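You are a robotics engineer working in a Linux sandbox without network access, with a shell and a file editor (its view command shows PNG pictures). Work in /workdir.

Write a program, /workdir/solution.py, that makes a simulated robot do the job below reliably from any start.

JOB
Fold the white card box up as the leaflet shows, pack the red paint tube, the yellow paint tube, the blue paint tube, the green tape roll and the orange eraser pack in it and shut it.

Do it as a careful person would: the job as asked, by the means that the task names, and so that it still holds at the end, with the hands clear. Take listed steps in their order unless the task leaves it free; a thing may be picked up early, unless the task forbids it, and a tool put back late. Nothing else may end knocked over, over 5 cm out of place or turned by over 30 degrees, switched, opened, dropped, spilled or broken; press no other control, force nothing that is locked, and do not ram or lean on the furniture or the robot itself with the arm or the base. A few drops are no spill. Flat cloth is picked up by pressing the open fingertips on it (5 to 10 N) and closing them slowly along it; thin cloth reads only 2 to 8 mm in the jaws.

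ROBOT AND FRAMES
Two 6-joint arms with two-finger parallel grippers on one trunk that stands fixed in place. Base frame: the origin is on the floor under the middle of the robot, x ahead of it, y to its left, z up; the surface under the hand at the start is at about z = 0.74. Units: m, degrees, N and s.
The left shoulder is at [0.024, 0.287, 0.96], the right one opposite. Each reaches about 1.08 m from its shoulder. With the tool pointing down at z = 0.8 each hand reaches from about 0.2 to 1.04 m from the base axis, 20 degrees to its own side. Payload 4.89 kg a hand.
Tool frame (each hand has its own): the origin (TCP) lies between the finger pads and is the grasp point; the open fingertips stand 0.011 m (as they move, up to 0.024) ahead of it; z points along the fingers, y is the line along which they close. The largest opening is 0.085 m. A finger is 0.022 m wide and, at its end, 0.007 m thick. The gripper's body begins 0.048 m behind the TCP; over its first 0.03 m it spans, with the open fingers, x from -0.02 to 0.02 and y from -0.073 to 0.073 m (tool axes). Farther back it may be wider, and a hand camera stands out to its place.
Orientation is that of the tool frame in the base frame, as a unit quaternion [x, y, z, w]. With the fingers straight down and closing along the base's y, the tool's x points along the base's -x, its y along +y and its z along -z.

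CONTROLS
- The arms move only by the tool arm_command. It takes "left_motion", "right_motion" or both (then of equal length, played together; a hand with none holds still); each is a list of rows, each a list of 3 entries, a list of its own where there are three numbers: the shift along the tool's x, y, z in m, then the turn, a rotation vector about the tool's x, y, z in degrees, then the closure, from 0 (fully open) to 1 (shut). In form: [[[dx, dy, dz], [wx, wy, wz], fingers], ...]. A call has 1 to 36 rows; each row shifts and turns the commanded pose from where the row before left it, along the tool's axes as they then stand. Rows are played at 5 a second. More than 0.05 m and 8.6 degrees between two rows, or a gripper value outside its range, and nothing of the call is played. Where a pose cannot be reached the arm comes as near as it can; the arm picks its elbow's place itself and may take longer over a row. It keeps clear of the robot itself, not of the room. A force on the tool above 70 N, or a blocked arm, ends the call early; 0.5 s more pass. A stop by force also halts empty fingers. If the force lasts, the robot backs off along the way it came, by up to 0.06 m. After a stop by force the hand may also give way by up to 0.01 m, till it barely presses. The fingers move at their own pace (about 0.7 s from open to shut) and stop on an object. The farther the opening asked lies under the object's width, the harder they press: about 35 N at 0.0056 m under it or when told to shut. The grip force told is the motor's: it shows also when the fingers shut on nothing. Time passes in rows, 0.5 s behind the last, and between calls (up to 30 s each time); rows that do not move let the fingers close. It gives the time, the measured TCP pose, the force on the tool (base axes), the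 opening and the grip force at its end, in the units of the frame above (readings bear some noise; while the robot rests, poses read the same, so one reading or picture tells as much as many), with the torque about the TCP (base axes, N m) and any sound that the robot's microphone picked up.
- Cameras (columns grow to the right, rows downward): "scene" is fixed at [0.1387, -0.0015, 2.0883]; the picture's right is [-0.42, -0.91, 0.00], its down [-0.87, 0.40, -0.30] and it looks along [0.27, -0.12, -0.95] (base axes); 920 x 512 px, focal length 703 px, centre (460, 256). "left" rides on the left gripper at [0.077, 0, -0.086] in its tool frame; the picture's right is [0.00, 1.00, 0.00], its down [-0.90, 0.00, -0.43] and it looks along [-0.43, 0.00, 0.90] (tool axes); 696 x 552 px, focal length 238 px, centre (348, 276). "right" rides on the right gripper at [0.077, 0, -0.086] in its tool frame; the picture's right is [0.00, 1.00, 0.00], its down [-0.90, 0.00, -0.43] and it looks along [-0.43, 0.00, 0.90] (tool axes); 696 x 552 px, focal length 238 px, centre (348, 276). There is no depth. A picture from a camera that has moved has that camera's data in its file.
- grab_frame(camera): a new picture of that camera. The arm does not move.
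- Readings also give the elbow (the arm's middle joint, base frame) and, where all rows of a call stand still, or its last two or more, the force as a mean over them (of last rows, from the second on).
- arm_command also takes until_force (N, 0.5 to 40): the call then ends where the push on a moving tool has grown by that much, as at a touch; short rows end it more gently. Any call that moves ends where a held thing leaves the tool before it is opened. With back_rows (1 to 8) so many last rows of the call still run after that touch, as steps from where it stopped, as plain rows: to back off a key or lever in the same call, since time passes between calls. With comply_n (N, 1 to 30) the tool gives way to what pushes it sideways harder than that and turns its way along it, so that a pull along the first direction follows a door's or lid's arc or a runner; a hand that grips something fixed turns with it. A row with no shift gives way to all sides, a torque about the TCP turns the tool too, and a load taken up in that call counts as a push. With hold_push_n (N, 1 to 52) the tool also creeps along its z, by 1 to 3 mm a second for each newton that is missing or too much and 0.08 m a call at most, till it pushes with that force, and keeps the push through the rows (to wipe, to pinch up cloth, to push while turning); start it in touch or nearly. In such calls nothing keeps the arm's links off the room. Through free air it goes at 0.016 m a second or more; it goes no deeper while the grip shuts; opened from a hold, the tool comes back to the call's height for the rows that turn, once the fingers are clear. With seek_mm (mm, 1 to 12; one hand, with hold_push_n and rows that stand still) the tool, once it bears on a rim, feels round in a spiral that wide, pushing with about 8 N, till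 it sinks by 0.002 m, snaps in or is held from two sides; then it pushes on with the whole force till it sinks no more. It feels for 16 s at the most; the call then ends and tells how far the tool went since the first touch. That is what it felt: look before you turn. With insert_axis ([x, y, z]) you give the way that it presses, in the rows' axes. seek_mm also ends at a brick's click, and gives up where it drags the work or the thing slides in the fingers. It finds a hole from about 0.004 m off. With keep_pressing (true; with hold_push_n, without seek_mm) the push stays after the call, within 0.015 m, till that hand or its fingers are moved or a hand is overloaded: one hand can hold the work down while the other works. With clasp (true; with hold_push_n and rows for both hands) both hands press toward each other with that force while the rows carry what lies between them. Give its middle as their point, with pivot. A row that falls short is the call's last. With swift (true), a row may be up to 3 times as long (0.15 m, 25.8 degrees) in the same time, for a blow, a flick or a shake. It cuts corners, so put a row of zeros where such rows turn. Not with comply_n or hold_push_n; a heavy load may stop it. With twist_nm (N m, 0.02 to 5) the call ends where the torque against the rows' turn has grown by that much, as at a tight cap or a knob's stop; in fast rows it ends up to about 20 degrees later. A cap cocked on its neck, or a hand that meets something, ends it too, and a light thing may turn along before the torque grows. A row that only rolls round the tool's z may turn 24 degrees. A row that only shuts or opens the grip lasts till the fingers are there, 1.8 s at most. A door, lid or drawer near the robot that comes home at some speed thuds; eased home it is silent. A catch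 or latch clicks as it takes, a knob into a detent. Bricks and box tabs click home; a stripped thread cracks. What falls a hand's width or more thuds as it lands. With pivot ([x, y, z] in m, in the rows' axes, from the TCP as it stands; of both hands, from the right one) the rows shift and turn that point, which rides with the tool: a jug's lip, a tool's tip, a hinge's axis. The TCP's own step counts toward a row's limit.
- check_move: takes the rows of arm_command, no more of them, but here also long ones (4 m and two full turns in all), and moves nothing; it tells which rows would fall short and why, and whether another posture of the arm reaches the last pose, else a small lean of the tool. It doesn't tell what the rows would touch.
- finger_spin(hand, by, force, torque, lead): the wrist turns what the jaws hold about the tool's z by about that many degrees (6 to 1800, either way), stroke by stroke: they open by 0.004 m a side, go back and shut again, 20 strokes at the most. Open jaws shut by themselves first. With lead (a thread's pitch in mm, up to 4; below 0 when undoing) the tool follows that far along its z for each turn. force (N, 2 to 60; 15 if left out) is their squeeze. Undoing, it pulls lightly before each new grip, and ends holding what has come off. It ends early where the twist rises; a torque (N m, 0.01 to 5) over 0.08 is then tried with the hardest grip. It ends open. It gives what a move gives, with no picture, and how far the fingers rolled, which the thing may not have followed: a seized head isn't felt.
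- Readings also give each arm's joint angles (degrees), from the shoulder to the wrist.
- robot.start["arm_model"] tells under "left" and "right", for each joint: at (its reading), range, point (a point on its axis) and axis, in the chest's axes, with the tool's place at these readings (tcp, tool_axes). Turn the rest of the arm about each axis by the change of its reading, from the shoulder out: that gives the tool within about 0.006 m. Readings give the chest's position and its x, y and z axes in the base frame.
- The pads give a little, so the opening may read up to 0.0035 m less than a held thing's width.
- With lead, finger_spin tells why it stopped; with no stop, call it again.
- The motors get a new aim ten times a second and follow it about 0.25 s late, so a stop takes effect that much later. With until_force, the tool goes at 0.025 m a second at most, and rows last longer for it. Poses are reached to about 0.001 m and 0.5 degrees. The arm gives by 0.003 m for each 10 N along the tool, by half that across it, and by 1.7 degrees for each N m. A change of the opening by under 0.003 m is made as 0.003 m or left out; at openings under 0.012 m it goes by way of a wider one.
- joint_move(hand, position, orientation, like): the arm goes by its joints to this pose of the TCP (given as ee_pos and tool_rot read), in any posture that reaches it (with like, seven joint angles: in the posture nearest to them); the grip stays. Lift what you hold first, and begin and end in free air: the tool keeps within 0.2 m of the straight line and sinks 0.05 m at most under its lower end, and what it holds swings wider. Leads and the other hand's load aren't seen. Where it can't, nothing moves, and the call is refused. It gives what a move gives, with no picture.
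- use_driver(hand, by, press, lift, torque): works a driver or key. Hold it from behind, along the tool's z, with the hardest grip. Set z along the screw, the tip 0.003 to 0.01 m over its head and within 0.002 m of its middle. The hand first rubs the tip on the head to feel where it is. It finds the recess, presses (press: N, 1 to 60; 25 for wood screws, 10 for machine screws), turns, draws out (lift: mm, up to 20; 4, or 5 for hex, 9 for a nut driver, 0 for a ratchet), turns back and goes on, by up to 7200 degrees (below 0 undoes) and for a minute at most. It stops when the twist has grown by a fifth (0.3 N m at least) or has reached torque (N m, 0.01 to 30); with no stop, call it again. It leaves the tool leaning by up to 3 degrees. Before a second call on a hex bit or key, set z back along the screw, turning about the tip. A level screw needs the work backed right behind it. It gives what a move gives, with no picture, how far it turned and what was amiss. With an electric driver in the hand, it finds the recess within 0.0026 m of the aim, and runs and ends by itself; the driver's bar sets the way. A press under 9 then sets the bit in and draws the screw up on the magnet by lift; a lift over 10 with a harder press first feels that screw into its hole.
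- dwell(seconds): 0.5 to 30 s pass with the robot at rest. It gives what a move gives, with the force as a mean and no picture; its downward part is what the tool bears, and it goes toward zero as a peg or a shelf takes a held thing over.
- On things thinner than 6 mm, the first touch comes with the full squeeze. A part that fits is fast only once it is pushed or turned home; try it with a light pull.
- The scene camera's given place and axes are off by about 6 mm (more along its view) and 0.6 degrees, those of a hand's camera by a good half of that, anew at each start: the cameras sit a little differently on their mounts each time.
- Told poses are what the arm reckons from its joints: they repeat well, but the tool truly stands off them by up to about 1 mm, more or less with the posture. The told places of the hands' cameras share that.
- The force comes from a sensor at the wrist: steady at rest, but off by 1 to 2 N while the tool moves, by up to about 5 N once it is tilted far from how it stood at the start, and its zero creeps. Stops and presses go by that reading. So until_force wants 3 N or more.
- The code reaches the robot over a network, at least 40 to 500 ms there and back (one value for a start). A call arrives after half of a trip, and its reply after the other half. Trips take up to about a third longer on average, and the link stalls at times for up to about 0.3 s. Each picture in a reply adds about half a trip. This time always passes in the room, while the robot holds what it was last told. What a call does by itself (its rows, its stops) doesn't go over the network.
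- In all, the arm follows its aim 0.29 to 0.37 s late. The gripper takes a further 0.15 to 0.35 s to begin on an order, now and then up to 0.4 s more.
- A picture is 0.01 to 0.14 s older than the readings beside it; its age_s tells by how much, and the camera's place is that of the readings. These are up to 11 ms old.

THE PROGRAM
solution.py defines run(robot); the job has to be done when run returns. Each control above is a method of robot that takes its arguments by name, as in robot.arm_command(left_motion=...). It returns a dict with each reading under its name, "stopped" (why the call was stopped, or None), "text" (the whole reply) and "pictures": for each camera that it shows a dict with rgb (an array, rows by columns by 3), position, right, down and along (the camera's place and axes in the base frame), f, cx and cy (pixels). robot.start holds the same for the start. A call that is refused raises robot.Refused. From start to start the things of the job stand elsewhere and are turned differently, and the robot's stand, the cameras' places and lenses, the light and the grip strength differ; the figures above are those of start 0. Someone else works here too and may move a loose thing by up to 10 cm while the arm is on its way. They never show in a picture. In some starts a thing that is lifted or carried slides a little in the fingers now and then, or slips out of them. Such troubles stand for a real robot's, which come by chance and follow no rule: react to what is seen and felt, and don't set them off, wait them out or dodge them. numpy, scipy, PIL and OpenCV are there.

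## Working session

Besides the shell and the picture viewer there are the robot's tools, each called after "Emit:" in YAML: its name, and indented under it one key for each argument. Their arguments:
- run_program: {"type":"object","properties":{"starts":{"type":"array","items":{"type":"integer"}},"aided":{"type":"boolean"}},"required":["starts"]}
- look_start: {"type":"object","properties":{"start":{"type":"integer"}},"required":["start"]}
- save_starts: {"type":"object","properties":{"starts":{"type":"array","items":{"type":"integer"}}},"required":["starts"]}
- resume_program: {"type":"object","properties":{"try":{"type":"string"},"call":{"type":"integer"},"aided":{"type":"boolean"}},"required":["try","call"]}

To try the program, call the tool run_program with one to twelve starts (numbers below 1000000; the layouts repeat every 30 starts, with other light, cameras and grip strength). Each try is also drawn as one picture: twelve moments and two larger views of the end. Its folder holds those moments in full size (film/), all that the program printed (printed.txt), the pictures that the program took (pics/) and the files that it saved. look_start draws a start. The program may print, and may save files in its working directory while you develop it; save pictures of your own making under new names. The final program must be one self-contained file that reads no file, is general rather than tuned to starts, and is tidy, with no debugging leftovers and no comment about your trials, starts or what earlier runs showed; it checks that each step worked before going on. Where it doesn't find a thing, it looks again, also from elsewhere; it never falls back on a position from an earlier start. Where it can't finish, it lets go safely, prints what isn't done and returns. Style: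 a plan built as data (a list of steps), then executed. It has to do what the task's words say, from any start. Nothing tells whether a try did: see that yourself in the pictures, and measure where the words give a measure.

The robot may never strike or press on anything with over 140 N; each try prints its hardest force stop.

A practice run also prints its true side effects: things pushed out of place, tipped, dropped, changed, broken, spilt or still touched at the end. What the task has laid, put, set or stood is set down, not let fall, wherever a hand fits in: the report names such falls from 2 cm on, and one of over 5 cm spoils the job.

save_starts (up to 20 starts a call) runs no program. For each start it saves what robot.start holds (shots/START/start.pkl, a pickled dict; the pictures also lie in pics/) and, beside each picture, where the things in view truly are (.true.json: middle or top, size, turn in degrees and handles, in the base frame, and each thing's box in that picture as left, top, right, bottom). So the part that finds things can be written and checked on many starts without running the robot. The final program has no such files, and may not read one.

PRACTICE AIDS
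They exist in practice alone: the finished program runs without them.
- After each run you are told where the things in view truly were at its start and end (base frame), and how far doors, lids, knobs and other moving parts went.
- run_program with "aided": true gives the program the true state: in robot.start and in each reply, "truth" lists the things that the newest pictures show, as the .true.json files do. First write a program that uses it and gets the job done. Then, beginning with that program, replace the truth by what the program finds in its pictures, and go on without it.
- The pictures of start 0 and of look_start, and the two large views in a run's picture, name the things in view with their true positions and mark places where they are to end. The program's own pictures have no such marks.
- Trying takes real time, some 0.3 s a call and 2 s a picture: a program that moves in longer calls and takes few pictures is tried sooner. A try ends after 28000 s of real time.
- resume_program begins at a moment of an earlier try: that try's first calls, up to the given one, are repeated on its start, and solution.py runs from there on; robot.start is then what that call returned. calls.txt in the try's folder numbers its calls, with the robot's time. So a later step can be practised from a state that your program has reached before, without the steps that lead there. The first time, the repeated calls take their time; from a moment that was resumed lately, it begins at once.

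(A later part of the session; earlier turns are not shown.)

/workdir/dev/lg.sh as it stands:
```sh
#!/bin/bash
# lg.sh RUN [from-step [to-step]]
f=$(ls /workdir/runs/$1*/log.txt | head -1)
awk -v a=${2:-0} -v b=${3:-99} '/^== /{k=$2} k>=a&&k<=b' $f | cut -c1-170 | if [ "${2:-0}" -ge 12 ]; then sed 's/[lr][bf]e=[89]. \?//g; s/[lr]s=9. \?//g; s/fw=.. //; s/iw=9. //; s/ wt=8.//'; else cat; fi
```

Emit:
resume_program:
  try: "046_start8"
  call: 115
  aided: true

```text
start 8: the program ran to its end; ended at 327 s after 39 calls; force stops 0; side effects: none; picture: runs/049_start8/film.png
truly, at the start (base frame, m): white card box middle [0.532, -0.016, 0.741], turned -93.0 degrees; red paint tube middle [0.536, 0.268, 0.75], turned 150.0 degrees; white card box inside top [0.533, -0.016, 0.743], turned -93.0 degrees; yellow paint tube middle [0.399, 0.303, 0.75], turned -117.0 degrees; blue paint tube middle [0.766, 0.25, 0.75], turned 175.0 degrees; green tape roll middle [0.626, -0.249, 0.749], turned -163.0 degrees; orange eraser pack middle [0.704, -0.205, 0.749], turned 163.0 degrees; brass post bar middle [0.642, 0.412, 0.778], turned -90.0 degrees; leather washer middle [0.585, 0.412, 0.758], turned 90.0 degrees; white card box right lid wing middle [0.707, -0.134, 0.741], turned to 0.0 degrees (shut 90.0, open 0.0); white card box right back ear middle [0.617, -0.14, 0.741], turned to 0.0 degrees (shut 90.0, open 0.0); leather washer middle [0.535, 0.412, 0.758], turned 90.0 degrees; fittings board middle [0.545, 0.412, 0.749], turned -90.0 degrees; white card box left back ear middle [0.629, 0.098, 0.741], turned to 0.0 degrees (shut 90.0, open 0.0); brass thumb nut middle [0.485, 0.412, 0.754], turned 90.0 degrees; white card box left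 side middle [0.538, 0.103, 0.741], turned to 0.0 degrees (shut 90.0, open 0.0)
truly, at the end (base frame, m): white card box middle [0.439, 0.001, 0.742], turned -90.0 degrees; red paint tube middle [0.536, 0.268, 0.75], turned 150.0 degrees; white card box inside top [0.441, 0.001, 0.743], turned -90.0 degrees; yellow paint tube middle [0.399, 0.303, 0.75], turned -117.0 degrees; blue paint tube middle [0.766, 0.25, 0.75], turned 175.0 degrees; green tape roll middle [0.626, -0.249, 0.749], turned -163.0 degrees; orange eraser pack middle [0.704, -0.205, 0.749], turned 163.0 degrees; white card box lid flap middle [0.695, 0.001, 0.776], turned to 0.7 degrees (shut 90.0, open 0.0); white card box lid middle [0.615, 0.001, 0.757], turned to 13.7 degrees (shut 90.0, open 0.0); white card box right lid wing middle [0.618, -0.108, 0.757], turned to 0.0 degrees (shut 90.0, open 0.0); white card box right back ear middle [0.503, -0.07, 0.764], turned to 94.0 degrees (shut 90.0, open 0.0); white card box back wall middle [0.531, 0.001, 0.742], turned to -0.0 degrees (shut 90.0, open 0.0); white card box left lid wing middle [0.618, 0.11, 0.757], turned to 0.0 degrees (shut 90.0, open 0.0); white card box left back ear middle [0.503, 0.072, 0.764], turned to 94.5 degrees (shut 90.0, open 0.0); brass thumb nut middle [0.435, 0.412, 0.754], turned 90.0 degrees; brass thumb nut middle [0.485, 0.412, 0.754], turned 90.0 degrees
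truly, parts that move: white card box right lid wing turns from 90 (shut) to 0 (open) degrees: 0 at the start, 0 to 0 on the way, 0 at the end; white card box right back ear turns from 90 (shut) to 0 (open) degrees: 0 at the start, 0 to 94 on the way, 94 at the end; white card box left back ear turns from 90 (shut) to 0 (open) degrees: 0 at the start, 0 to 94.6 on the way, 94.5 at the end; white card box left side turns from 90 (shut) to 0 (open) degrees: 0 at the start, 0 to 90.7 on the way, 90.7 at the end; white card box right front ear turns from 90 (shut) to 0 (open) degrees: 88.4 at the start, 88.4 to 97.2 on the way, 89.6 at the end; white card box left front ear turns from 90 (shut) to 0 (open) degrees: 89.8 at the start, 89.5 to 97.2 on the way, 89.6 at the end; white card box front wall turns from 90 (shut) to 0 (open) degrees: 0 at the start, 0 to 90.5 on the way, 89.4 at the end; white card box back wall turns from 90 (shut) to 0 (open) degrees: 0 at the start, -0.2 to 2 on the way, -0 at the end
fold the lid's left wing: the lid is not between the fingers
Not done: fold the lid's left wing; fold the lid's right wing; fold the lid's flap; pack the red paint tube; pack the yellow paint tube; pack the blue paint tube; pack the green tape roll; pack the orange eraser pack; shut the lid
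```

```bash
cd /workdir && dev/lg.sh 049 12 | head -150
```

```text
== 12 square the tray up @call 115 t=254
[119] sight n136/142 eig31 bare0.00 bloat0.12 rms0.49
      true (-1.1 0.6 0.3) 
[122] pinch r tip(-0.2 -66.2 29.4) e(-0.3 -0.2 -0.5) F(0.8 0.0 -0.4) w9.5
[126] sight n136/141 eig30 bare0.00 bloat-0.09 rms0.35
      true (-1.3 0.7 0.1) 
== 13 stand the back wall and the lid up @call 126 t=274
[129] sight n80/83 eig12 bare0.00 bloat0.52 rms0.48
      true (0.9 -0.5 0.4) 
[132] hold left l tip(-10.9 -15.0 8.9) e(0.4 0.1 11.3) F(0.3 -4.7 33.5) w0.0
[134] sight n78/84 eig11 bare0.00 bloat0.68 rms0.51
      true (0.4 -0.9 0.3) 
[136] feel 3.5 r tip(-9.7 289.2 0.4) e(0.2 3.4 0.9) F(-0.9 11.8 -0.2) w0.0
[136] hinge [-10.   68.9   1.5]
[137] first r tip(-9.3 284.4 36.5) e(0.8 5.0 3.2) F(0.2 16.9 2.2) w0.0
      true (0.4 -0.9 0.3)  bw=2
[138] (14, 201, 20) r tip(-9.2 280.3 48.0) e(0.8 5.4 3.2) F(-0.4 15.1 2.9) w0.0
      true (0.4 -0.9 0.3)  bw=2 lf=4
[139] (20, 199, 25) r tip(-9.4 271.5 67.4) e(0.6 4.8 4.0) F(-0.9 14.3 5.6) w0.0
      true (0.4 -0.9 0.3)  lf=6
[140] (35, 197, 25) r tip(-9.1 242.8 110.2) e(0.8 1.6 1.6) F(0.8 5.9 2.5) w0.0
      true (0.4 -0.9 0.3)  bw=1 lf=6
[141] (50, 196, 25) r tip(-9.3 205.7 146.2) e(0.5 -0.3 0.2) F(0.2 0.5 -0.4) w0.0
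      true (0.4 -0.9 0.3) 
[142] (65, 195, 25) r tip(-9.4 162.1 173.0) e(0.4 -0.6 0.1) F(-0.4 0.5 -0.6) w0.0
      true (0.4 -0.9 0.3) 
[143] (80, 195, 20) r tip(-9.3 113.6 190.1) e(0.6 -0.9 0.5) F(0.3 0.7 -0.2) w0.0
      true (0.4 -0.9 0.3) 
[144] (92, 195, 15) r tip(-9.0 73.7 193.2) e(0.9 -0.5 -0.4) F(0.4 0.3 0.1) w0.0
      true (0.4 -0.9 0.3) 
[145] (104, 195, 10) r tip(-9.1 33.3 189.0) e(0.9 -0.7 -0.2) F(0.6 0.3 0.1) w0.0
      true (0.4 -0.9 0.3) 
[147] back
      true (0.4 -0.9 0.3) 
== 14 fold the lid's left wing @call 147 t=312
[151] sight n80/80 eig15 bare0.00 bloat0.74 rms0.32
      true (0.2 0.5 0.5) 
[153] taken r tip(-0.6 160.2 132.4) e(-0.4 -0.0 0.6) F(-0.2 0.1 0.4) w0.0
      true (0.2 0.5 0.5)  l=14 lf=1 
[153] FAILED the lid is not between the fingers
```

```bash
cd /workdir && wc -l src/*.py
```

```text
  242 src/a_core.py
  318 src/b_sight.py
   15 src/build.py
  669 src/c_job.py
   17 src/collect.py
   52 src/d_plan.py
   56 src/z_dev.py
 1369 total
```

```bash
cd /workdir && cat src/a_core.py
```

```text
"""Folds a mailer box from its flat blank, packs five things in it and shuts it.

Lengths are in mm and angles in degrees. The box's own frame has its origin under the middle of
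its floor, with x towards its right side and y towards its lid.
"""
from collections import namedtuple

import cv2
import numpy as np
from scipy.optimize import least_squares
from scipy.spatial.transform import Rotation

HANDS = ("left", "right")
AHEAD, LEFT, UP = np.eye(3)
SHOULDER = {"left": np.array([24.0, 287.0, 0.0]), "right": np.array([24.0, -287.0, 0.0])}
FULL_OPENING = 85.3
HALF_TIP = 11.0
FINGER = 6.7
ROLL_LIMIT = 160.0


class Setback(Exception):
    """A step did not have the effect that it should have."""


def require(condition, complaint):
    if not condition:
        raise Setback(complaint)


# ---------------------------------------------------------------------------------------- geometry

def vec(*parts):
    return np.array(parts, float)


def unit(v):
    return np.asarray(v, float) / np.linalg.norm(v)


def sin(degrees):
    return np.sin(np.radians(degrees))


def cos(degrees):
    return np.cos(np.radians(degrees))


def wrap(degrees):
    return (degrees + 180.0) % 360.0 - 180.0


def heading(v):
    return np.degrees(np.arctan2(v[1], v[0]))


def level(degrees):
    return vec(cos(degrees), sin(degrees), 0)


def turn(axis, degrees):
    return Rotation.from_rotvec(unit(axis) * np.radians(degrees)).as_matrix()


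def angle_between(a, b):
    return np.degrees(Rotation.from_matrix(a.T @ b).magnitude())


class Frame:
    """A place on the table and a turn about the vertical."""

    def __init__(self, origin, yaw):
        self.origin, self.yaw, self.R = np.asarray(origin, float), float(yaw), turn(UP, yaw)

    def at(self, x, y, z=0.0):
        return self.origin + self.along(x, y, z)

    def along(self, x, y, z=0.0):
        return self.R @ vec(x, y, z)

    def world(self, points):
        return self.origin + np.asarray(points, float) @ self.R.T

    def local(self, points):
        return (np.asarray(points, float) - self.origin) @ self.R

    def gap(self, other, reach):
        """How far a point within `reach` of the origin may differ between the two frames."""
        return np.linalg.norm((self.origin - other.origin)[:2]) + reach * np.radians(abs(wrap(self.yaw - other.yaw)))


# -------------------------------------------------------------------------------------------- arms

Way = namedtuple("Way", "place axes opening")


def other(hand):
    return HANDS[hand == "left"]


def own_side(hand):
    return LEFT if hand == "left" else -LEFT


def aim(fingers, camera):
    """Tool axes with the fingers along one direction and the camera on the side of the other."""
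    z = unit(fingers)
    x = unit(camera - z * np.dot(z, camera))
    return np.column_stack([x, np.cross(z, x), z])


def upright(camera):
    return aim(-UP, camera)


def leaning(away, lean, camera):
    return aim(-sin(lean) * away - cos(lean) * UP, camera)


def tip_length(opening):
    return 24.2 - 61.0 * (1 - np.sqrt(1 - ((opening / 2 - 5) / 61.0) ** 2))


def way(point, axes, opening=0.0, offset=(0.0, 0.0)):
    """The waypoint that puts a point of the fingertips' end plane on `point`."""
    return Way(point - axes @ vec(*offset, tip_length(opening)), axes, opening)


def touch(point, axes, toward):
    """The waypoint that puts on `point` the corner of the shut fingertips that is foremost `toward`."""
    return way(point, axes, 0.0, np.sign(np.round(axes.T @ toward, 2))[:2] * (HALF_TIP, FINGER))


def shifted(waypoint, by):
    return waypoint._replace(place=waypoint.place + by)


def roll(hand, place, axes):
    """The last joint's angle: how far the camera stands round from facing the hand's shoulder."""
    camera = Rotation.align_vectors([-UP], [axes[:, 2]])[0].apply(axes[:, 0])
    return wrap(heading(camera) - heading(SHOULDER[hand] - place))


class Arms:
    """Both arms, driven through waypoints in the base frame."""

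    def __init__(self, robot):
        self.robot, self.state, self.clicks = robot, robot.start, 0
        self.aimed = {hand: Way(*self.pose(hand), min(self.width(hand), FULL_OPENING)) for hand in HANDS}

    def pose(self, hand):
        return (1000 * np.array(self.state[hand + "_ee_pos"]),
                Rotation.from_quat(self.state[hand + "_tool_rot"]).as_matrix())

    def here(self, hand):
        return Way(*self.pose(hand), self.aimed[hand].opening)

    def tip(self, hand):
        place, axes = self.pose(hand)
        return place + axes[:, 2] * tip_length(self.width(hand))

    def width(self, hand):
        return 1000 * self.state[hand + "_width"]

    def force(self, hand):
        return np.array(self.state[hand + "_contact_force"])

    def _take(self, reply):
        self.state = reply
        self.clicks += reply["text"].partition("heard")[2].partition("\n")[0].count("click")

    def wait(self, seconds):
        self._take(self.robot.dwell(seconds=seconds))

    def steady_force(self, hand, seconds=0.6):
        self.wait(seconds)
        return self.force(hand)

    def _rows(self, paths, speed, spin):
        now = {hand: self.aimed[hand] for hand in paths}
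        rows = {hand: [] for hand in paths}
        for i in range(max(map(len, paths.values()))):
            goal = {hand: path[min(i, len(path) - 1)] for hand, path in paths.items()}
            count = max(int(np.ceil(max(5 * np.linalg.norm(goal[hand].place - now[hand].place) / speed,
                                        5 * angle_between(now[hand].axes, goal[hand].axes) / spin, 0.5)))
                        for hand in paths)
            for hand in paths:
                a, b = now[hand], goal[hand]
                twist = Rotation.from_matrix(a.axes.T @ b.axes).as_rotvec()
                rows[hand] += [Way(a.place + (b.place - a.place) * t, a.axes @ Rotation.from_rotvec(twist * t).as_matrix(),
                                   a.opening + (b.opening - a.opening) * t) for t in np.arange(1, count + 1) / count]
            now = goal
        return rows

    def _play(self, rows, options):
        motion = {}
        for hand, ways in rows.items():
            motion[hand + "_motion"] = [
                [(a.axes.T @ (b.place - a.place) / 1000).tolist(),
                 Rotation.from_matrix(a.axes.T @ b.axes).as_rotvec(degrees=True).tolist(),
                 float(np.clip(1 - b.opening / FULL_OPENING, 0, 1))] for a, b in zip([self.aimed[hand]] + ways, ways)]
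        self._take(self.robot.arm_command(**motion, **options))
        stop = self.state["stopped"] or ("out of reach" if "short by" in self.state["text"] else None)
        for hand, ways in rows.items():
            self.aimed[hand] = Way(*self.pose(hand), ways[-1].opening) if stop else ways[-1]
        return stop

    def attempt(self, paths, speed=230.0, spin=42.0, loaded=False, **options):
        """Plays a path for each hand and tells why they stopped early, if they did.

        A free hand starts from where it is; a `loaded` one from the aim that it is pushed off."""
        for hand in paths:
            if not loaded and np.linalg.norm(self.aimed[hand].place - self.pose(hand)[0]) < 2.0:
                self.aimed[hand] = self.here(hand)
        rows = self._rows(paths, speed, spin)
        for first in range(0, max(map(len, rows.values())), 36):
            stop = self._play({hand: ways[first:first + 36] for hand, ways in rows.items()}, options)
            if stop:
                return stop
        return None

    def move(self, paths, **options):
        """Plays the paths to their end. Card that slips from between the fingers is no reason to stop."""
        stop = self.attempt(paths, **options)
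        if stop and "left the tool" in stop:
            nearest = {hand: int(np.argmin([np.linalg.norm(w.place - self.pose(hand)[0]) for w in path]))
                       for hand, path in paths.items()}
            stop = self.attempt({hand: path[nearest[hand]:] for hand, path in paths.items()}, **options)
        require(not stop, f"a move was stopped: {stop}")

    def route(self, hand, goal):
        """Two waypoints to `goal` that turn the wrist the way round that it can go."""
        place, axes = self.pose(hand)
        middle = (place + goal.place) / 2
        halfway = (roll(hand, place, axes) + roll(hand, goal.place, goal.axes)) / 2
        camera = level(heading(SHOULDER[hand] - middle) + halfway)
        return [Way(middle, aim(axes[:, 2] + goal.axes[:, 2], camera), goal.opening), goal]

    def travel(self, goals, **options):
        self.move({hand: self.route(hand, goal) for hand, goal in goals.items()}, **options)
```

```bash
cd /workdir && sed -n 1,420p src/c_job.py
```

```text
# --------------------------------------------------------------------------------------------- job

HALF_CARD = CARD / 2
ARM_STIFFNESS = 3.0
BACK_HINGE = 69.0
LID_LENGTH = 128.2
FLAP_HINGE = 173.0
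LID_AT_REST = 55.0
SHAPE_MIDDLE = 104.0

# Pairs of fingertip places and camera headings from which the hands overlook the table.
LOOKOUTS = [{"left": ((560, 230, 1070), 90), "right": ((560, -190, 1070), -90)},
            {"left": ((620, 180, 1040), 170), "right": ((620, -160, 1040), -170)},
            {"left": ((480, 330, 1000), 60), "right": ((480, -280, 1000), -60)}]


class Crease:
    """A crease whose panel lies towards `out`, and a shut hand that works on it from outside."""

    def __init__(self, hinge, out, camera):
        self.hinge, self.out, self.upright = hinge, out, upright(camera)
        self.nose = -(self.upright.T @ out)[:2] * (HALF_TIP, FINGER)

    def corner(self, reach, height, lean=0.0):
        """The fingertips' inner corner stands this far out from the crease and over it."""
        axes = turn(np.cross(UP, self.out), lean) @ self.upright
        return way(self.hinge + reach * self.out + height * UP, axes, 0.0, self.nose)

    def on_panel(self, angle, radius, lean):
        return self.corner(radius * cos(angle) + HALF_CARD * sin(angle),
                           radius * sin(angle) - HALF_CARD * cos(angle), lean)


class Job:
    """The steps of the job, and what is known of the table while they are done."""

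    def __init__(self, robot):
        self.robot, self.arms = robot, Arms(robot)
        self.mounts, self.tints = {hand: np.zeros(6) for hand in HANDS}, {}
        self.rims = dict(FLAT_RIMS)
        self.box = self.room = self.sides = self.holding = self.carrying = None
        self.places, self.packed, self.ceiling = {}, [], 130.0
        DEV["job"] = self  #DEV

    # ----- looking

    def look(self, hand):
        self.arms.wait(0.5)
        picture = self.robot.grab_frame(camera=hand)["pictures"][hand]
        if hand not in self.tints:
            self.tints[hand] = table_tint(picture["rgb"])
        return View(picture, self.arms.width(hand), self.tints[hand], self.mounts[hand])

    def outline(self):
        return np.vstack(list(self.rims.values()))

    def lookouts(self):
        """Yields the hands' pictures from more and more places over the table."""
        views = []
        for lookout in LOOKOUTS:
            self.fly({hand: way(vec(*place), upright(level(camera))) for hand, (place, camera) in lookout.items()})
            views += [self.look(hand) for hand in HANDS]
            yield views

    def find_blank(self):
        for views in self.lookouts():
            self.box = find_box(views, self.outline(), vec(580, 0), 320, range(0, 360, 4))
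            if self.box:
                self.room = find_room(views, self.box)
                note("room", self.room.ravel()); note_box()  #DEV
                return
        raise Setback("the blank is not found")

    def find_things(self, names):
        """Looks for things all over the table and in the box."""
        close = [self.overlook("left")] if "tray" in self.rims else []
        missing = list(names)
        for views in self.lookouts():
            reach = (self.room[1] - self.room[0]) / 2 + 50 * (len(views) - 2)
            for name in list(missing):
                place = find_thing(close + views, THINGS[name], self.room.mean(axis=0), reach)
                note_thing(name, place)  #DEV
                if place:
                    self.places[name] = place
                    missing.remove(name)
            if not missing:
                return
        raise Setback("not found: " + ", ".join(missing))

    def sight_box(self, view):
        """Takes the box's place anew from a picture, and tells by how much it had changed."""
        before = self.box
        box = fit_box([view], self.outline(), before) or find_box([view], self.outline(), before.origin, 130,
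                                                                  before.yaw + np.arange(-60, 61, 4))
        note("sight", DEV["fit"])  #DEV
        require(box, "the box is not where it was")
        self.box = box
        note_box()  #DEV
        return box.gap(before, 100)

    def overlook(self, hand):
        """One hand looks down on the box while the other one keeps out of the way."""
        spot = self.box.at(0, 0, max(170, self.ceiling - 15))
        home = unit(SHOULDER[hand] - spot * (1, 1, 0))
        self.fly({hand: way(spot - 60 * home, upright(home)), other(hand): self.aside(other(hand))})
        view = self.look(hand)
        self.sight_box(view)
        return view

    def calibrate(self, hand):
        """Learns how a camera sits on its hand from pictures of the blank with the wrist turned three ways."""
        views = []
        for y, height, twist in ((-10, 190, -80), (50, 130, 0), (110, 190, 80)):
            spot = self.box.at(0, y, height)
            camera = level(heading(SHOULDER[hand] - spot) + twist * own_side(hand)[1])
            self.fly({hand: way(spot, upright(camera)), other(hand): self.aside(other(hand))})
            views.append(self.look(hand))
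        box = fit_box(views, self.outline(), self.box, self.mounts[hand])
        note("mount", hand, np.round(self.mounts[hand], 2).tolist(), DEV["fit"])  #DEV
        singles = [box and fit_box([view], self.outline(), box) for view in views]
        if not all(single and single.gap(box, 100) < 1.5 for single in singles):
            self.mounts[hand][:] = 0
            raise Setback("the pictures of the blank disagree")
        self.box = box
        note_box()  #DEV

    # ----- moving about

    def aside(self, hand):
        return way(vec(450, 0, TABLE + 260) + 400 * own_side(hand), upright(-AHEAD))

    def raised(self, waypoint):
        lack = TABLE + self.ceiling - waypoint.place[2]
        return shifted(waypoint, lack * UP) if lack > 10 else waypoint

    def rise(self, hands=HANDS):
        """Lifts the hands straight off whatever they work on."""
        paths = {hand: [self.raised(aim)] for hand, aim in self.arms.aimed.items()
                 if hand in hands and self.raised(aim) is not aim}
        if self.holding and self.holding[0] in hands:
            self.holding = None
        if paths:
            self.arms.move(paths, loaded=True)

    def fly(self, goals):
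        """Takes hands to their goals high enough to clear the box."""
        self.rise(goals)
        self.arms.move({hand: self.arms.route(hand, self.raised(goal)) + [goal] for hand, goal in goals.items()})

    def hold(self, hand, spot, away, lean, brace, ready):
        """`hand` presses the card down at a spot of the box; the other one goes to `ready()` and looks.

        The holding hand leans `away`, with its camera on top if the wrist can turn that way, and
        pushes sideways with the force `brace`, against what the other hand is going to do."""
        arms, worker = self.arms, other(hand)
        if self.holding == (hand, spot):
            self.fly({worker: ready()})
            return

        def over(height):
            point = self.box.at(*spot) + height * UP
            axes = leaning(away, lean, -away)
            return touch(point, axes if abs(roll(hand, point, axes)) < ROLL_LIMIT else leaning(away, lean, away), -UP)

        for _ in range(3):
            self.fly({hand: over(110), worker: ready()})
            if self.sight_box(self.look(worker)) < 8:
                break
        arms.move({hand: [over(10)]})
        arms.move({hand: [over(-12)]}, speed=30)
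        self.holding = hand, spot
        require(arms.force(hand)[2] > 15, "the holding hand met no card")
        arms.move({hand: [shifted(arms.aimed[hand], (arms.force(hand) + brace) * (1, 1, 0) / ARM_STIFFNESS)]}, loaded=True)
        note("hold", hand, tip(hand))  #DEV
        require(self.sight_box(self.look(worker)) < 8, "the box slid away from the holding hand")

    def let_go(self):
        """Sets down what a hand still holds, opens the fingers a little and lifts both hands clear."""
        arms = self.arms
        for hand in HANDS:
            if arms.width(hand) > 1 and arms.aimed[hand].opening < arms.width(hand) - 1:
                if hand == self.carrying:
                    arms.attempt({hand: [shifted(arms.here(hand), (TABLE + 2 - arms.tip(hand)[2]) * UP)]}, until_force=4)
                arms.attempt({hand: [arms.here(hand)._replace(opening=arms.width(hand) + 10)] * 5})
        self.carrying = None
        self.rise()

    def lean_for(self, hand, away):
        """The direction nearest to `away` in which a hand can lean without getting in the other's way."""
        side = heading(own_side(hand))
        return level(side + np.clip(wrap(heading(away) - side), -45, 45))

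    # ----- making room

    def cramped(self, box, sides, front):
        """By how much the table or the free room falls short for folding these parts at this place."""
        on_table, clear = [(x, y, 0) for x in (-96, 96) for y in (-69, 69)], list(BLANK + (0, 0, 0))
        for side in sides:
            on_table += [(side * 158, y, 0) for y in (-10, 10)]
            clear += [(side * x, y, 0) for x, span in ((255, 45), (205, 135)) for y in (-span, span)]
        if front:
            on_table += [(x, -176, 0) for x in (-12, 12)]
            clear += [(x, -255, 0) for x in (-70, 70)]
        near = np.maximum(self.room[0], (320, -np.inf))
        return max(0, (near - box.world(on_table)[:, :2]).max(), (box.world(clear)[:, :2] + 12 - self.room[1]).max())

    def working_place(self):
        """The nearest place where the blank has room for all its folds."""
        places = [Frame(origin, self.box.yaw) for origin in grid_round(self.box.origin, 150, 6.0).reshape(-1, 3)]
        return min(places, key=lambda box: 30 * self.cramped(box, (-1, 1), True) + box.gap(self.box, 0))

    def lid_place(self):
        """Where both hands can work on the lid: at the table's near edge, with the lid pointing away."""
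        (near, right), (far, left) = self.room
        return Frame(vec(max(near + 85, far - 440, 385), np.clip(0, right + 230, left - 230), TABLE), -90)

    def way_to_lid_place(self, box):
        """The tray's places from `box` on: it slides over, then turns about the middle of its outline."""
        goal = self.lid_place()
        yaws = np.linspace(box.yaw, box.yaw + wrap(goal.yaw - box.yaw), 13)
        places = [Frame(goal.at(0, SHAPE_MIDDLE) - turn(UP, yaw) @ vec(0, SHAPE_MIDDLE, 0), yaw) for yaw in yaws]
        return [Frame(origin, box.yaw) for origin in np.linspace(box.origin, places[0].origin, 8)] + places[1:]

    def outlines_to_come(self):
        """Where the box and the hands that fold it still have to go."""
        work, outlines = self.box, [self.lid_place().world(oblong(-180, 180, -200, 600))]
        if "front" in self.rims:
            work = self.working_place()
            outlines += [Frame(origin, work.yaw).world(outline) for origin in np.linspace(self.box.origin, work.origin, 12)
                         for outline in (BLANK, oblong(-176, 176, -14, 14), oblong(-40, 40, -200, 0))]
        return outlines + [box.world(OPEN_BOX) for box in self.way_to_lid_place(work)]

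    def clear_way(self):
        """Sets aside the things that lie on the blank or in the way of the folding."""
        self.find_things(THINGS)
        grid = grid_round(self.room.mean(axis=0), (self.room[1] - self.room[0]) / 2, 3.0)
        busy = np.zeros(grid.shape[:2], np.uint8)
        for outline in self.outlines_to_come():
            stamp(busy, grid, outline)
        for name in list(self.places):
            masks = {key: np.zeros_like(busy) for key in self.places}
            for key, place in self.places.items():
                stamp(masks[key], grid, footprint(THINGS[key], place, 6))
            if (masks.pop(name) & busy).any():
                free = np.pad(1 - np.max([busy, *masks.values()], axis=0), 1)
                clearance = 3.0 * cv2.distanceTransform(free, cv2.DIST_L2, 5)[1:-1, 1:-1]
                cost = np.linalg.norm(grid - self.places[name].origin, axis=2) - 30 * np.minimum(clearance, 62)
                spot = grid[np.unravel_index(cost.argmin(), cost.shape)]
                hand = self.hand_for((spot + self.places[name].origin) / 2)
                yaw = self.pick(hand, name)
                self.put(hand, name, Frame(spot, yaw))

    def drag(self, hand, spot, along, goals):
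        """Pinches a standing wall that runs `along` at a spot of the box, and slides the box through `goals`."""
        arms = self.arms

        def pinching(box, height=0.0, opening=5.0):
            return way(box.at(*spot) + height * UP, upright(box.along(*along)), opening)

        self.fly({hand: pinching(self.box, 110, 28), other(hand): self.aside(other(hand))})
        self.sight_box(self.look(hand))
        arms.move({hand: [pinching(self.box, 30, 28)]})
        require(not arms.attempt({hand: [pinching(self.box, 0, 28)]}, until_force=5), "a finger landed on the wall")
        arms.move({hand: [pinching(self.box, 0, 0 if "front" in self.rims else 5)] * 6})
        note("pinch", tip(hand))  #DEV
        require(arms.width(hand) > 1, "the wall is not between the fingers")
        opening = arms.aimed[hand].opening
        arms.move({hand: [pinching(box, 0, opening) for box in goals(self.box)]}, speed=90, spin=25, loaded=True)
        self.box = goals(self.box)[-1]
        arms.move({hand: [pinching(self.box, 0, 28)] * 5 + [pinching(self.box, 110, 28)]}, loaded=True)
        self.sight_box(self.look(hand))

    def shift_blank(self):
        """Pulls the blank by its standing side to where the other folds have room."""
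        if self.cramped(self.box, (-1, 1), True) > 3:
            side, goal = self.sides[0], self.working_place()
            if goal.gap(self.box, 0) > 3:
                hand = self.side_hand(side)
                along = min(((0, 1), (0, -1)), key=lambda d: abs(roll(hand, self.box.origin, upright(self.box.along(*d)))))
                self.drag(hand, (side * 95.5, 0, 30), along, lambda box: [Frame(goal.origin, box.yaw)])
                require(self.box.gap(goal, 0) < 15, "the blank did not follow the hand")

    def square_up(self):
        """Slides the tray by its front wall to the place for the lid's folds."""
        def twist(choice):
            return max(abs(roll(choice[0], box.at(0, FRONT_MIDDLE), upright(box.along(choice[1], 0))))
                       for box in self.way_to_lid_place(self.box))

        hand, camera = min(((hand, camera) for hand in HANDS for camera in (-1, 1)), key=twist)
        self.drag(hand, (0, FRONT_MIDDLE, 30), (camera, 0), self.way_to_lid_place)
        require(self.box.gap(self.lid_place(), 100) < 25, "the tray did not follow the hand")

    # ----- folding

    def feel_edge(self, hand, crease, length):
        """Slides a fingertip over the table against a panel's edge and corrects the crease's place by it."""
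        arms = self.arms
        arms.move({hand: arms.route(hand, crease.corner(length + 7, 90)) + [crease.corner(length + 7, 5)]})
        path = [crease.corner(length + 6, -2)]
        for reach in length - np.arange(3.5, 13, 3):
            arms.move({hand: path + [crease.corner(reach, -2)]}, speed=20, loaded=not path)
            path = []
            note("feel", round(length - reach, 1), tip(hand))  #DEV
            if arms.force(hand) @ crease.out > 5:
                crease.hinge = crease.hinge + crease.out * (crease.out @ (arms.pose(hand)[0] - crease.corner(length, -2).place))
                note("hinge", self.box.local(crease.hinge))  #DEV
                return True
        return False

    def lift_edge(self, hand, crease, length, preloads, angle=28):
        """Presses a fingertip against a flat panel's edge and lifts it by friction. Tells whether it met the edge."""
        for _ in range(3):
            if not self.feel_edge(hand, crease, length):
                return False
            arc = [crease.on_panel(*point) for point in np.linspace((0, length - preloads[0], 0), (angle, length - preloads[1], 9), 7)]
            self.arms.move({hand: [crease.corner(length - preloads[0], -2)] * 2 + arc[1:]}, speed=20, loaded=True)
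            note("first", tip(hand)); note_box()  #DEV
            if self.arms.force(hand) @ crease.out > 2.5:
                return True
        raise Setback("the edge slips off the finger")

    def pry(self, hand, crease, length):
        """Raises a flat panel by its edge: a first lift leaves it ajar, a second one gets under it."""
        arms = self.arms
        if self.lift_edge(hand, crease, length, (6.5, 6.5)):
            arms.move({hand: [crease.on_panel(28, length + 4, 9), crease.corner(length + 5, 1)]}, speed=30, loaded=True)
        arc = [crease.on_panel(angle, length - 4, min(angle, 20)) for angle in range(3, 46, 3)]
        arms.move({hand: [crease.corner(length + 3, -2)] + [crease.corner(length - 4, -2)] * 2 + arc}, speed=25)
        note("second", tip(hand)); note_box()  #DEV

    def overfold(self, hand, crease, radius, angle):
        """Bends a raised panel so far that it springs back to where it should stand."""
        arms = self.arms
        arc = [crease.on_panel(a, radius, np.clip(160 - a, 0, 20)) for a in np.linspace(70, angle, 12)]
        arms.move({hand: arc}, speed=40, loaded=True)
        pushed = arms.steady_force(hand, 6)
        note("over", tip(hand)); note_box()  #DEV
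        arms.move({hand: arc[::-2] + [crease.on_panel(55, radius + 25, 20), crease.corner(radius + 15, 75, 10)]},
                  speed=60, loaded=True)
        resistance = (pushed - arms.steady_force(hand)) @ (sin(angle) * crease.out - cos(angle) * UP)
        note("resistance", round(resistance, 1)); note_box()  #DEV
        require(resistance > 1.2, "the panel slipped off the finger")

    def side_hand(self, side):
        out = self.box.along(side, 0)
        hand = self.hand_for(self.box.origin + out)
        return hand if abs(roll(hand, self.box.at(side * 120, 0), upright(out))) < ROLL_LIMIT else other(hand)

    def hold_floor(self, side, ready):
        holder = other(self.side_hand(side))
        self.hold(holder, (-side * 25, 0, CARD), self.lean_for(holder, self.box.along(-side, 0)), 35,
                  self.box.along(5 * side, 0), ready)

    def raise_side(self, order):
        """Stands a side up; the one with more room comes first."""
        self.sides = self.sides or sorted((1, -1), key=lambda side: self.cramped(self.box, [side], False))
        side = self.sides[order]
        hand = self.side_hand(side)

        def crease():
            return Crease(self.box.at(side * 96.5, 0, HALF_CARD), self.box.along(side, 0), self.box.along(side, 0))

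        self.hold_floor(side, lambda: crease().corner(20, 140))
        self.rims.pop(side, None)
        fold = crease()
        self.pry(hand, fold, 45)
        self.overfold(hand, fold, 39, 162)

    def fold_ear(self, order, end):
        """Sweeps an ear inwards round its crease. The finger rises on the way, to lift it over the slot."""
        arms, side = self.arms, self.sides[order]
        hand, angle = self.side_hand(side), 162 if end > 0 else 154

        def pushing(a, gap=0.0):
            box, lean = self.box, np.interp(a, (40, 85, 120), (90, 78, 82))
            flat, inward = box.along(0, end), box.along(-side * sin(lean), 0, cos(lean))
            hinge = box.at(side * 96.5, end * 65.6, HALF_CARD) + 16 * box.along(side * cos(lean), 0, sin(lean))
            behind = HALF_CARD + HALF_TIP * abs(cos(a)) + 8 * abs(sin(a)) + gap
            return way(hinge + 33 * (cos(a) * flat + sin(a) * inward) - behind * (cos(a) * inward - sin(a) * flat),
                       leaning(box.along(side, 0), 5, box.along(side, 0)))

        self.hold_floor(side, lambda: shifted(pushing(-45, 6), 125 * UP))
        arms.move({hand: [shifted(pushing(-45, 6), 48 * UP), pushing(-45, 6)]})
        arms.move({hand: [pushing(a) for a in np.linspace(-45, angle, 20)]}, speed=60)
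        arms.wait(5)
        note("ear", tip(hand)); note_box()  #DEV
        arms.move({hand: [pushing(a) for a in np.linspace(angle, 70, 7)[1:]] + [shifted(pushing(70), 48 * UP)]},
                  speed=80, loaded=True)
        table, seen = self.look(hand).read("table", self.box.world(patch(108, 124, 78, 100, 12) * (side, end, 1))[None])
        note("bare", seen.mean(), table[seen].mean()); note_box()  #DEV
        require(seen.any() and table[seen].mean() > 0.6, "the ear still sticks out")

    def fold_front(self):
        """Stands the front wall up, rolls its inner half over the ears and presses the tabs home."""
        arms = self.arms
        choices = [(hand, np.sign(self.box.along(1, 0) @ (own_side(hand) - 0.8 * AHEAD))) for hand in HANDS[::-1]]
        hand, side = max(choices, key=lambda choice: own_side(choice[0]) @ self.box.along(0.4 * choice[1], -1))

        def crease():
            cameras = self.box.along(0, -1), self.box.along(0, 1)
            camera = min(cameras, key=lambda camera: abs(roll(hand, self.box.at(0, -150), upright(camera))))
            return Crease(self.box.at(0, -69, HALF_CARD), self.box.along(0, -1), camera)

        def narrow():
            return Crease(self.box.at(24 * side, -69, HALF_CARD), self.box.along(0, -1), self.box.along(side, 0))

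        self.hold(other(hand), (-42 * side, 10, CARD), unit(self.box.along(-0.4 * side, 1)), 25, self.box.along(0, -5),
                  lambda: narrow().corner(70, 140))
        lift, fold = crease(), narrow()
        self.rims.pop("front", None)
        self.lift_edge(hand, lift, 95.3, (4, 8))
        arms.move({hand: [lift.on_panel(*point) for point in ((33, 86, 18), (40, 85, 25), (50, 84, 25), (62, 84, 20))]},
                  speed=30, loaded=True)
        note("lifted", tip(hand)); note_box()  #DEV
        arms.move({hand: [lift.on_panel(62, 84, 20)] * 8 + [lift.on_panel(40, 90, 20), lift.corner(112, 35, 10)]},
                  speed=80, loaded=True)
        note("ajar", tip(hand)); note_box()  #DEV
        arms.travel({hand: fold.corner(112, 20, 20)})
```

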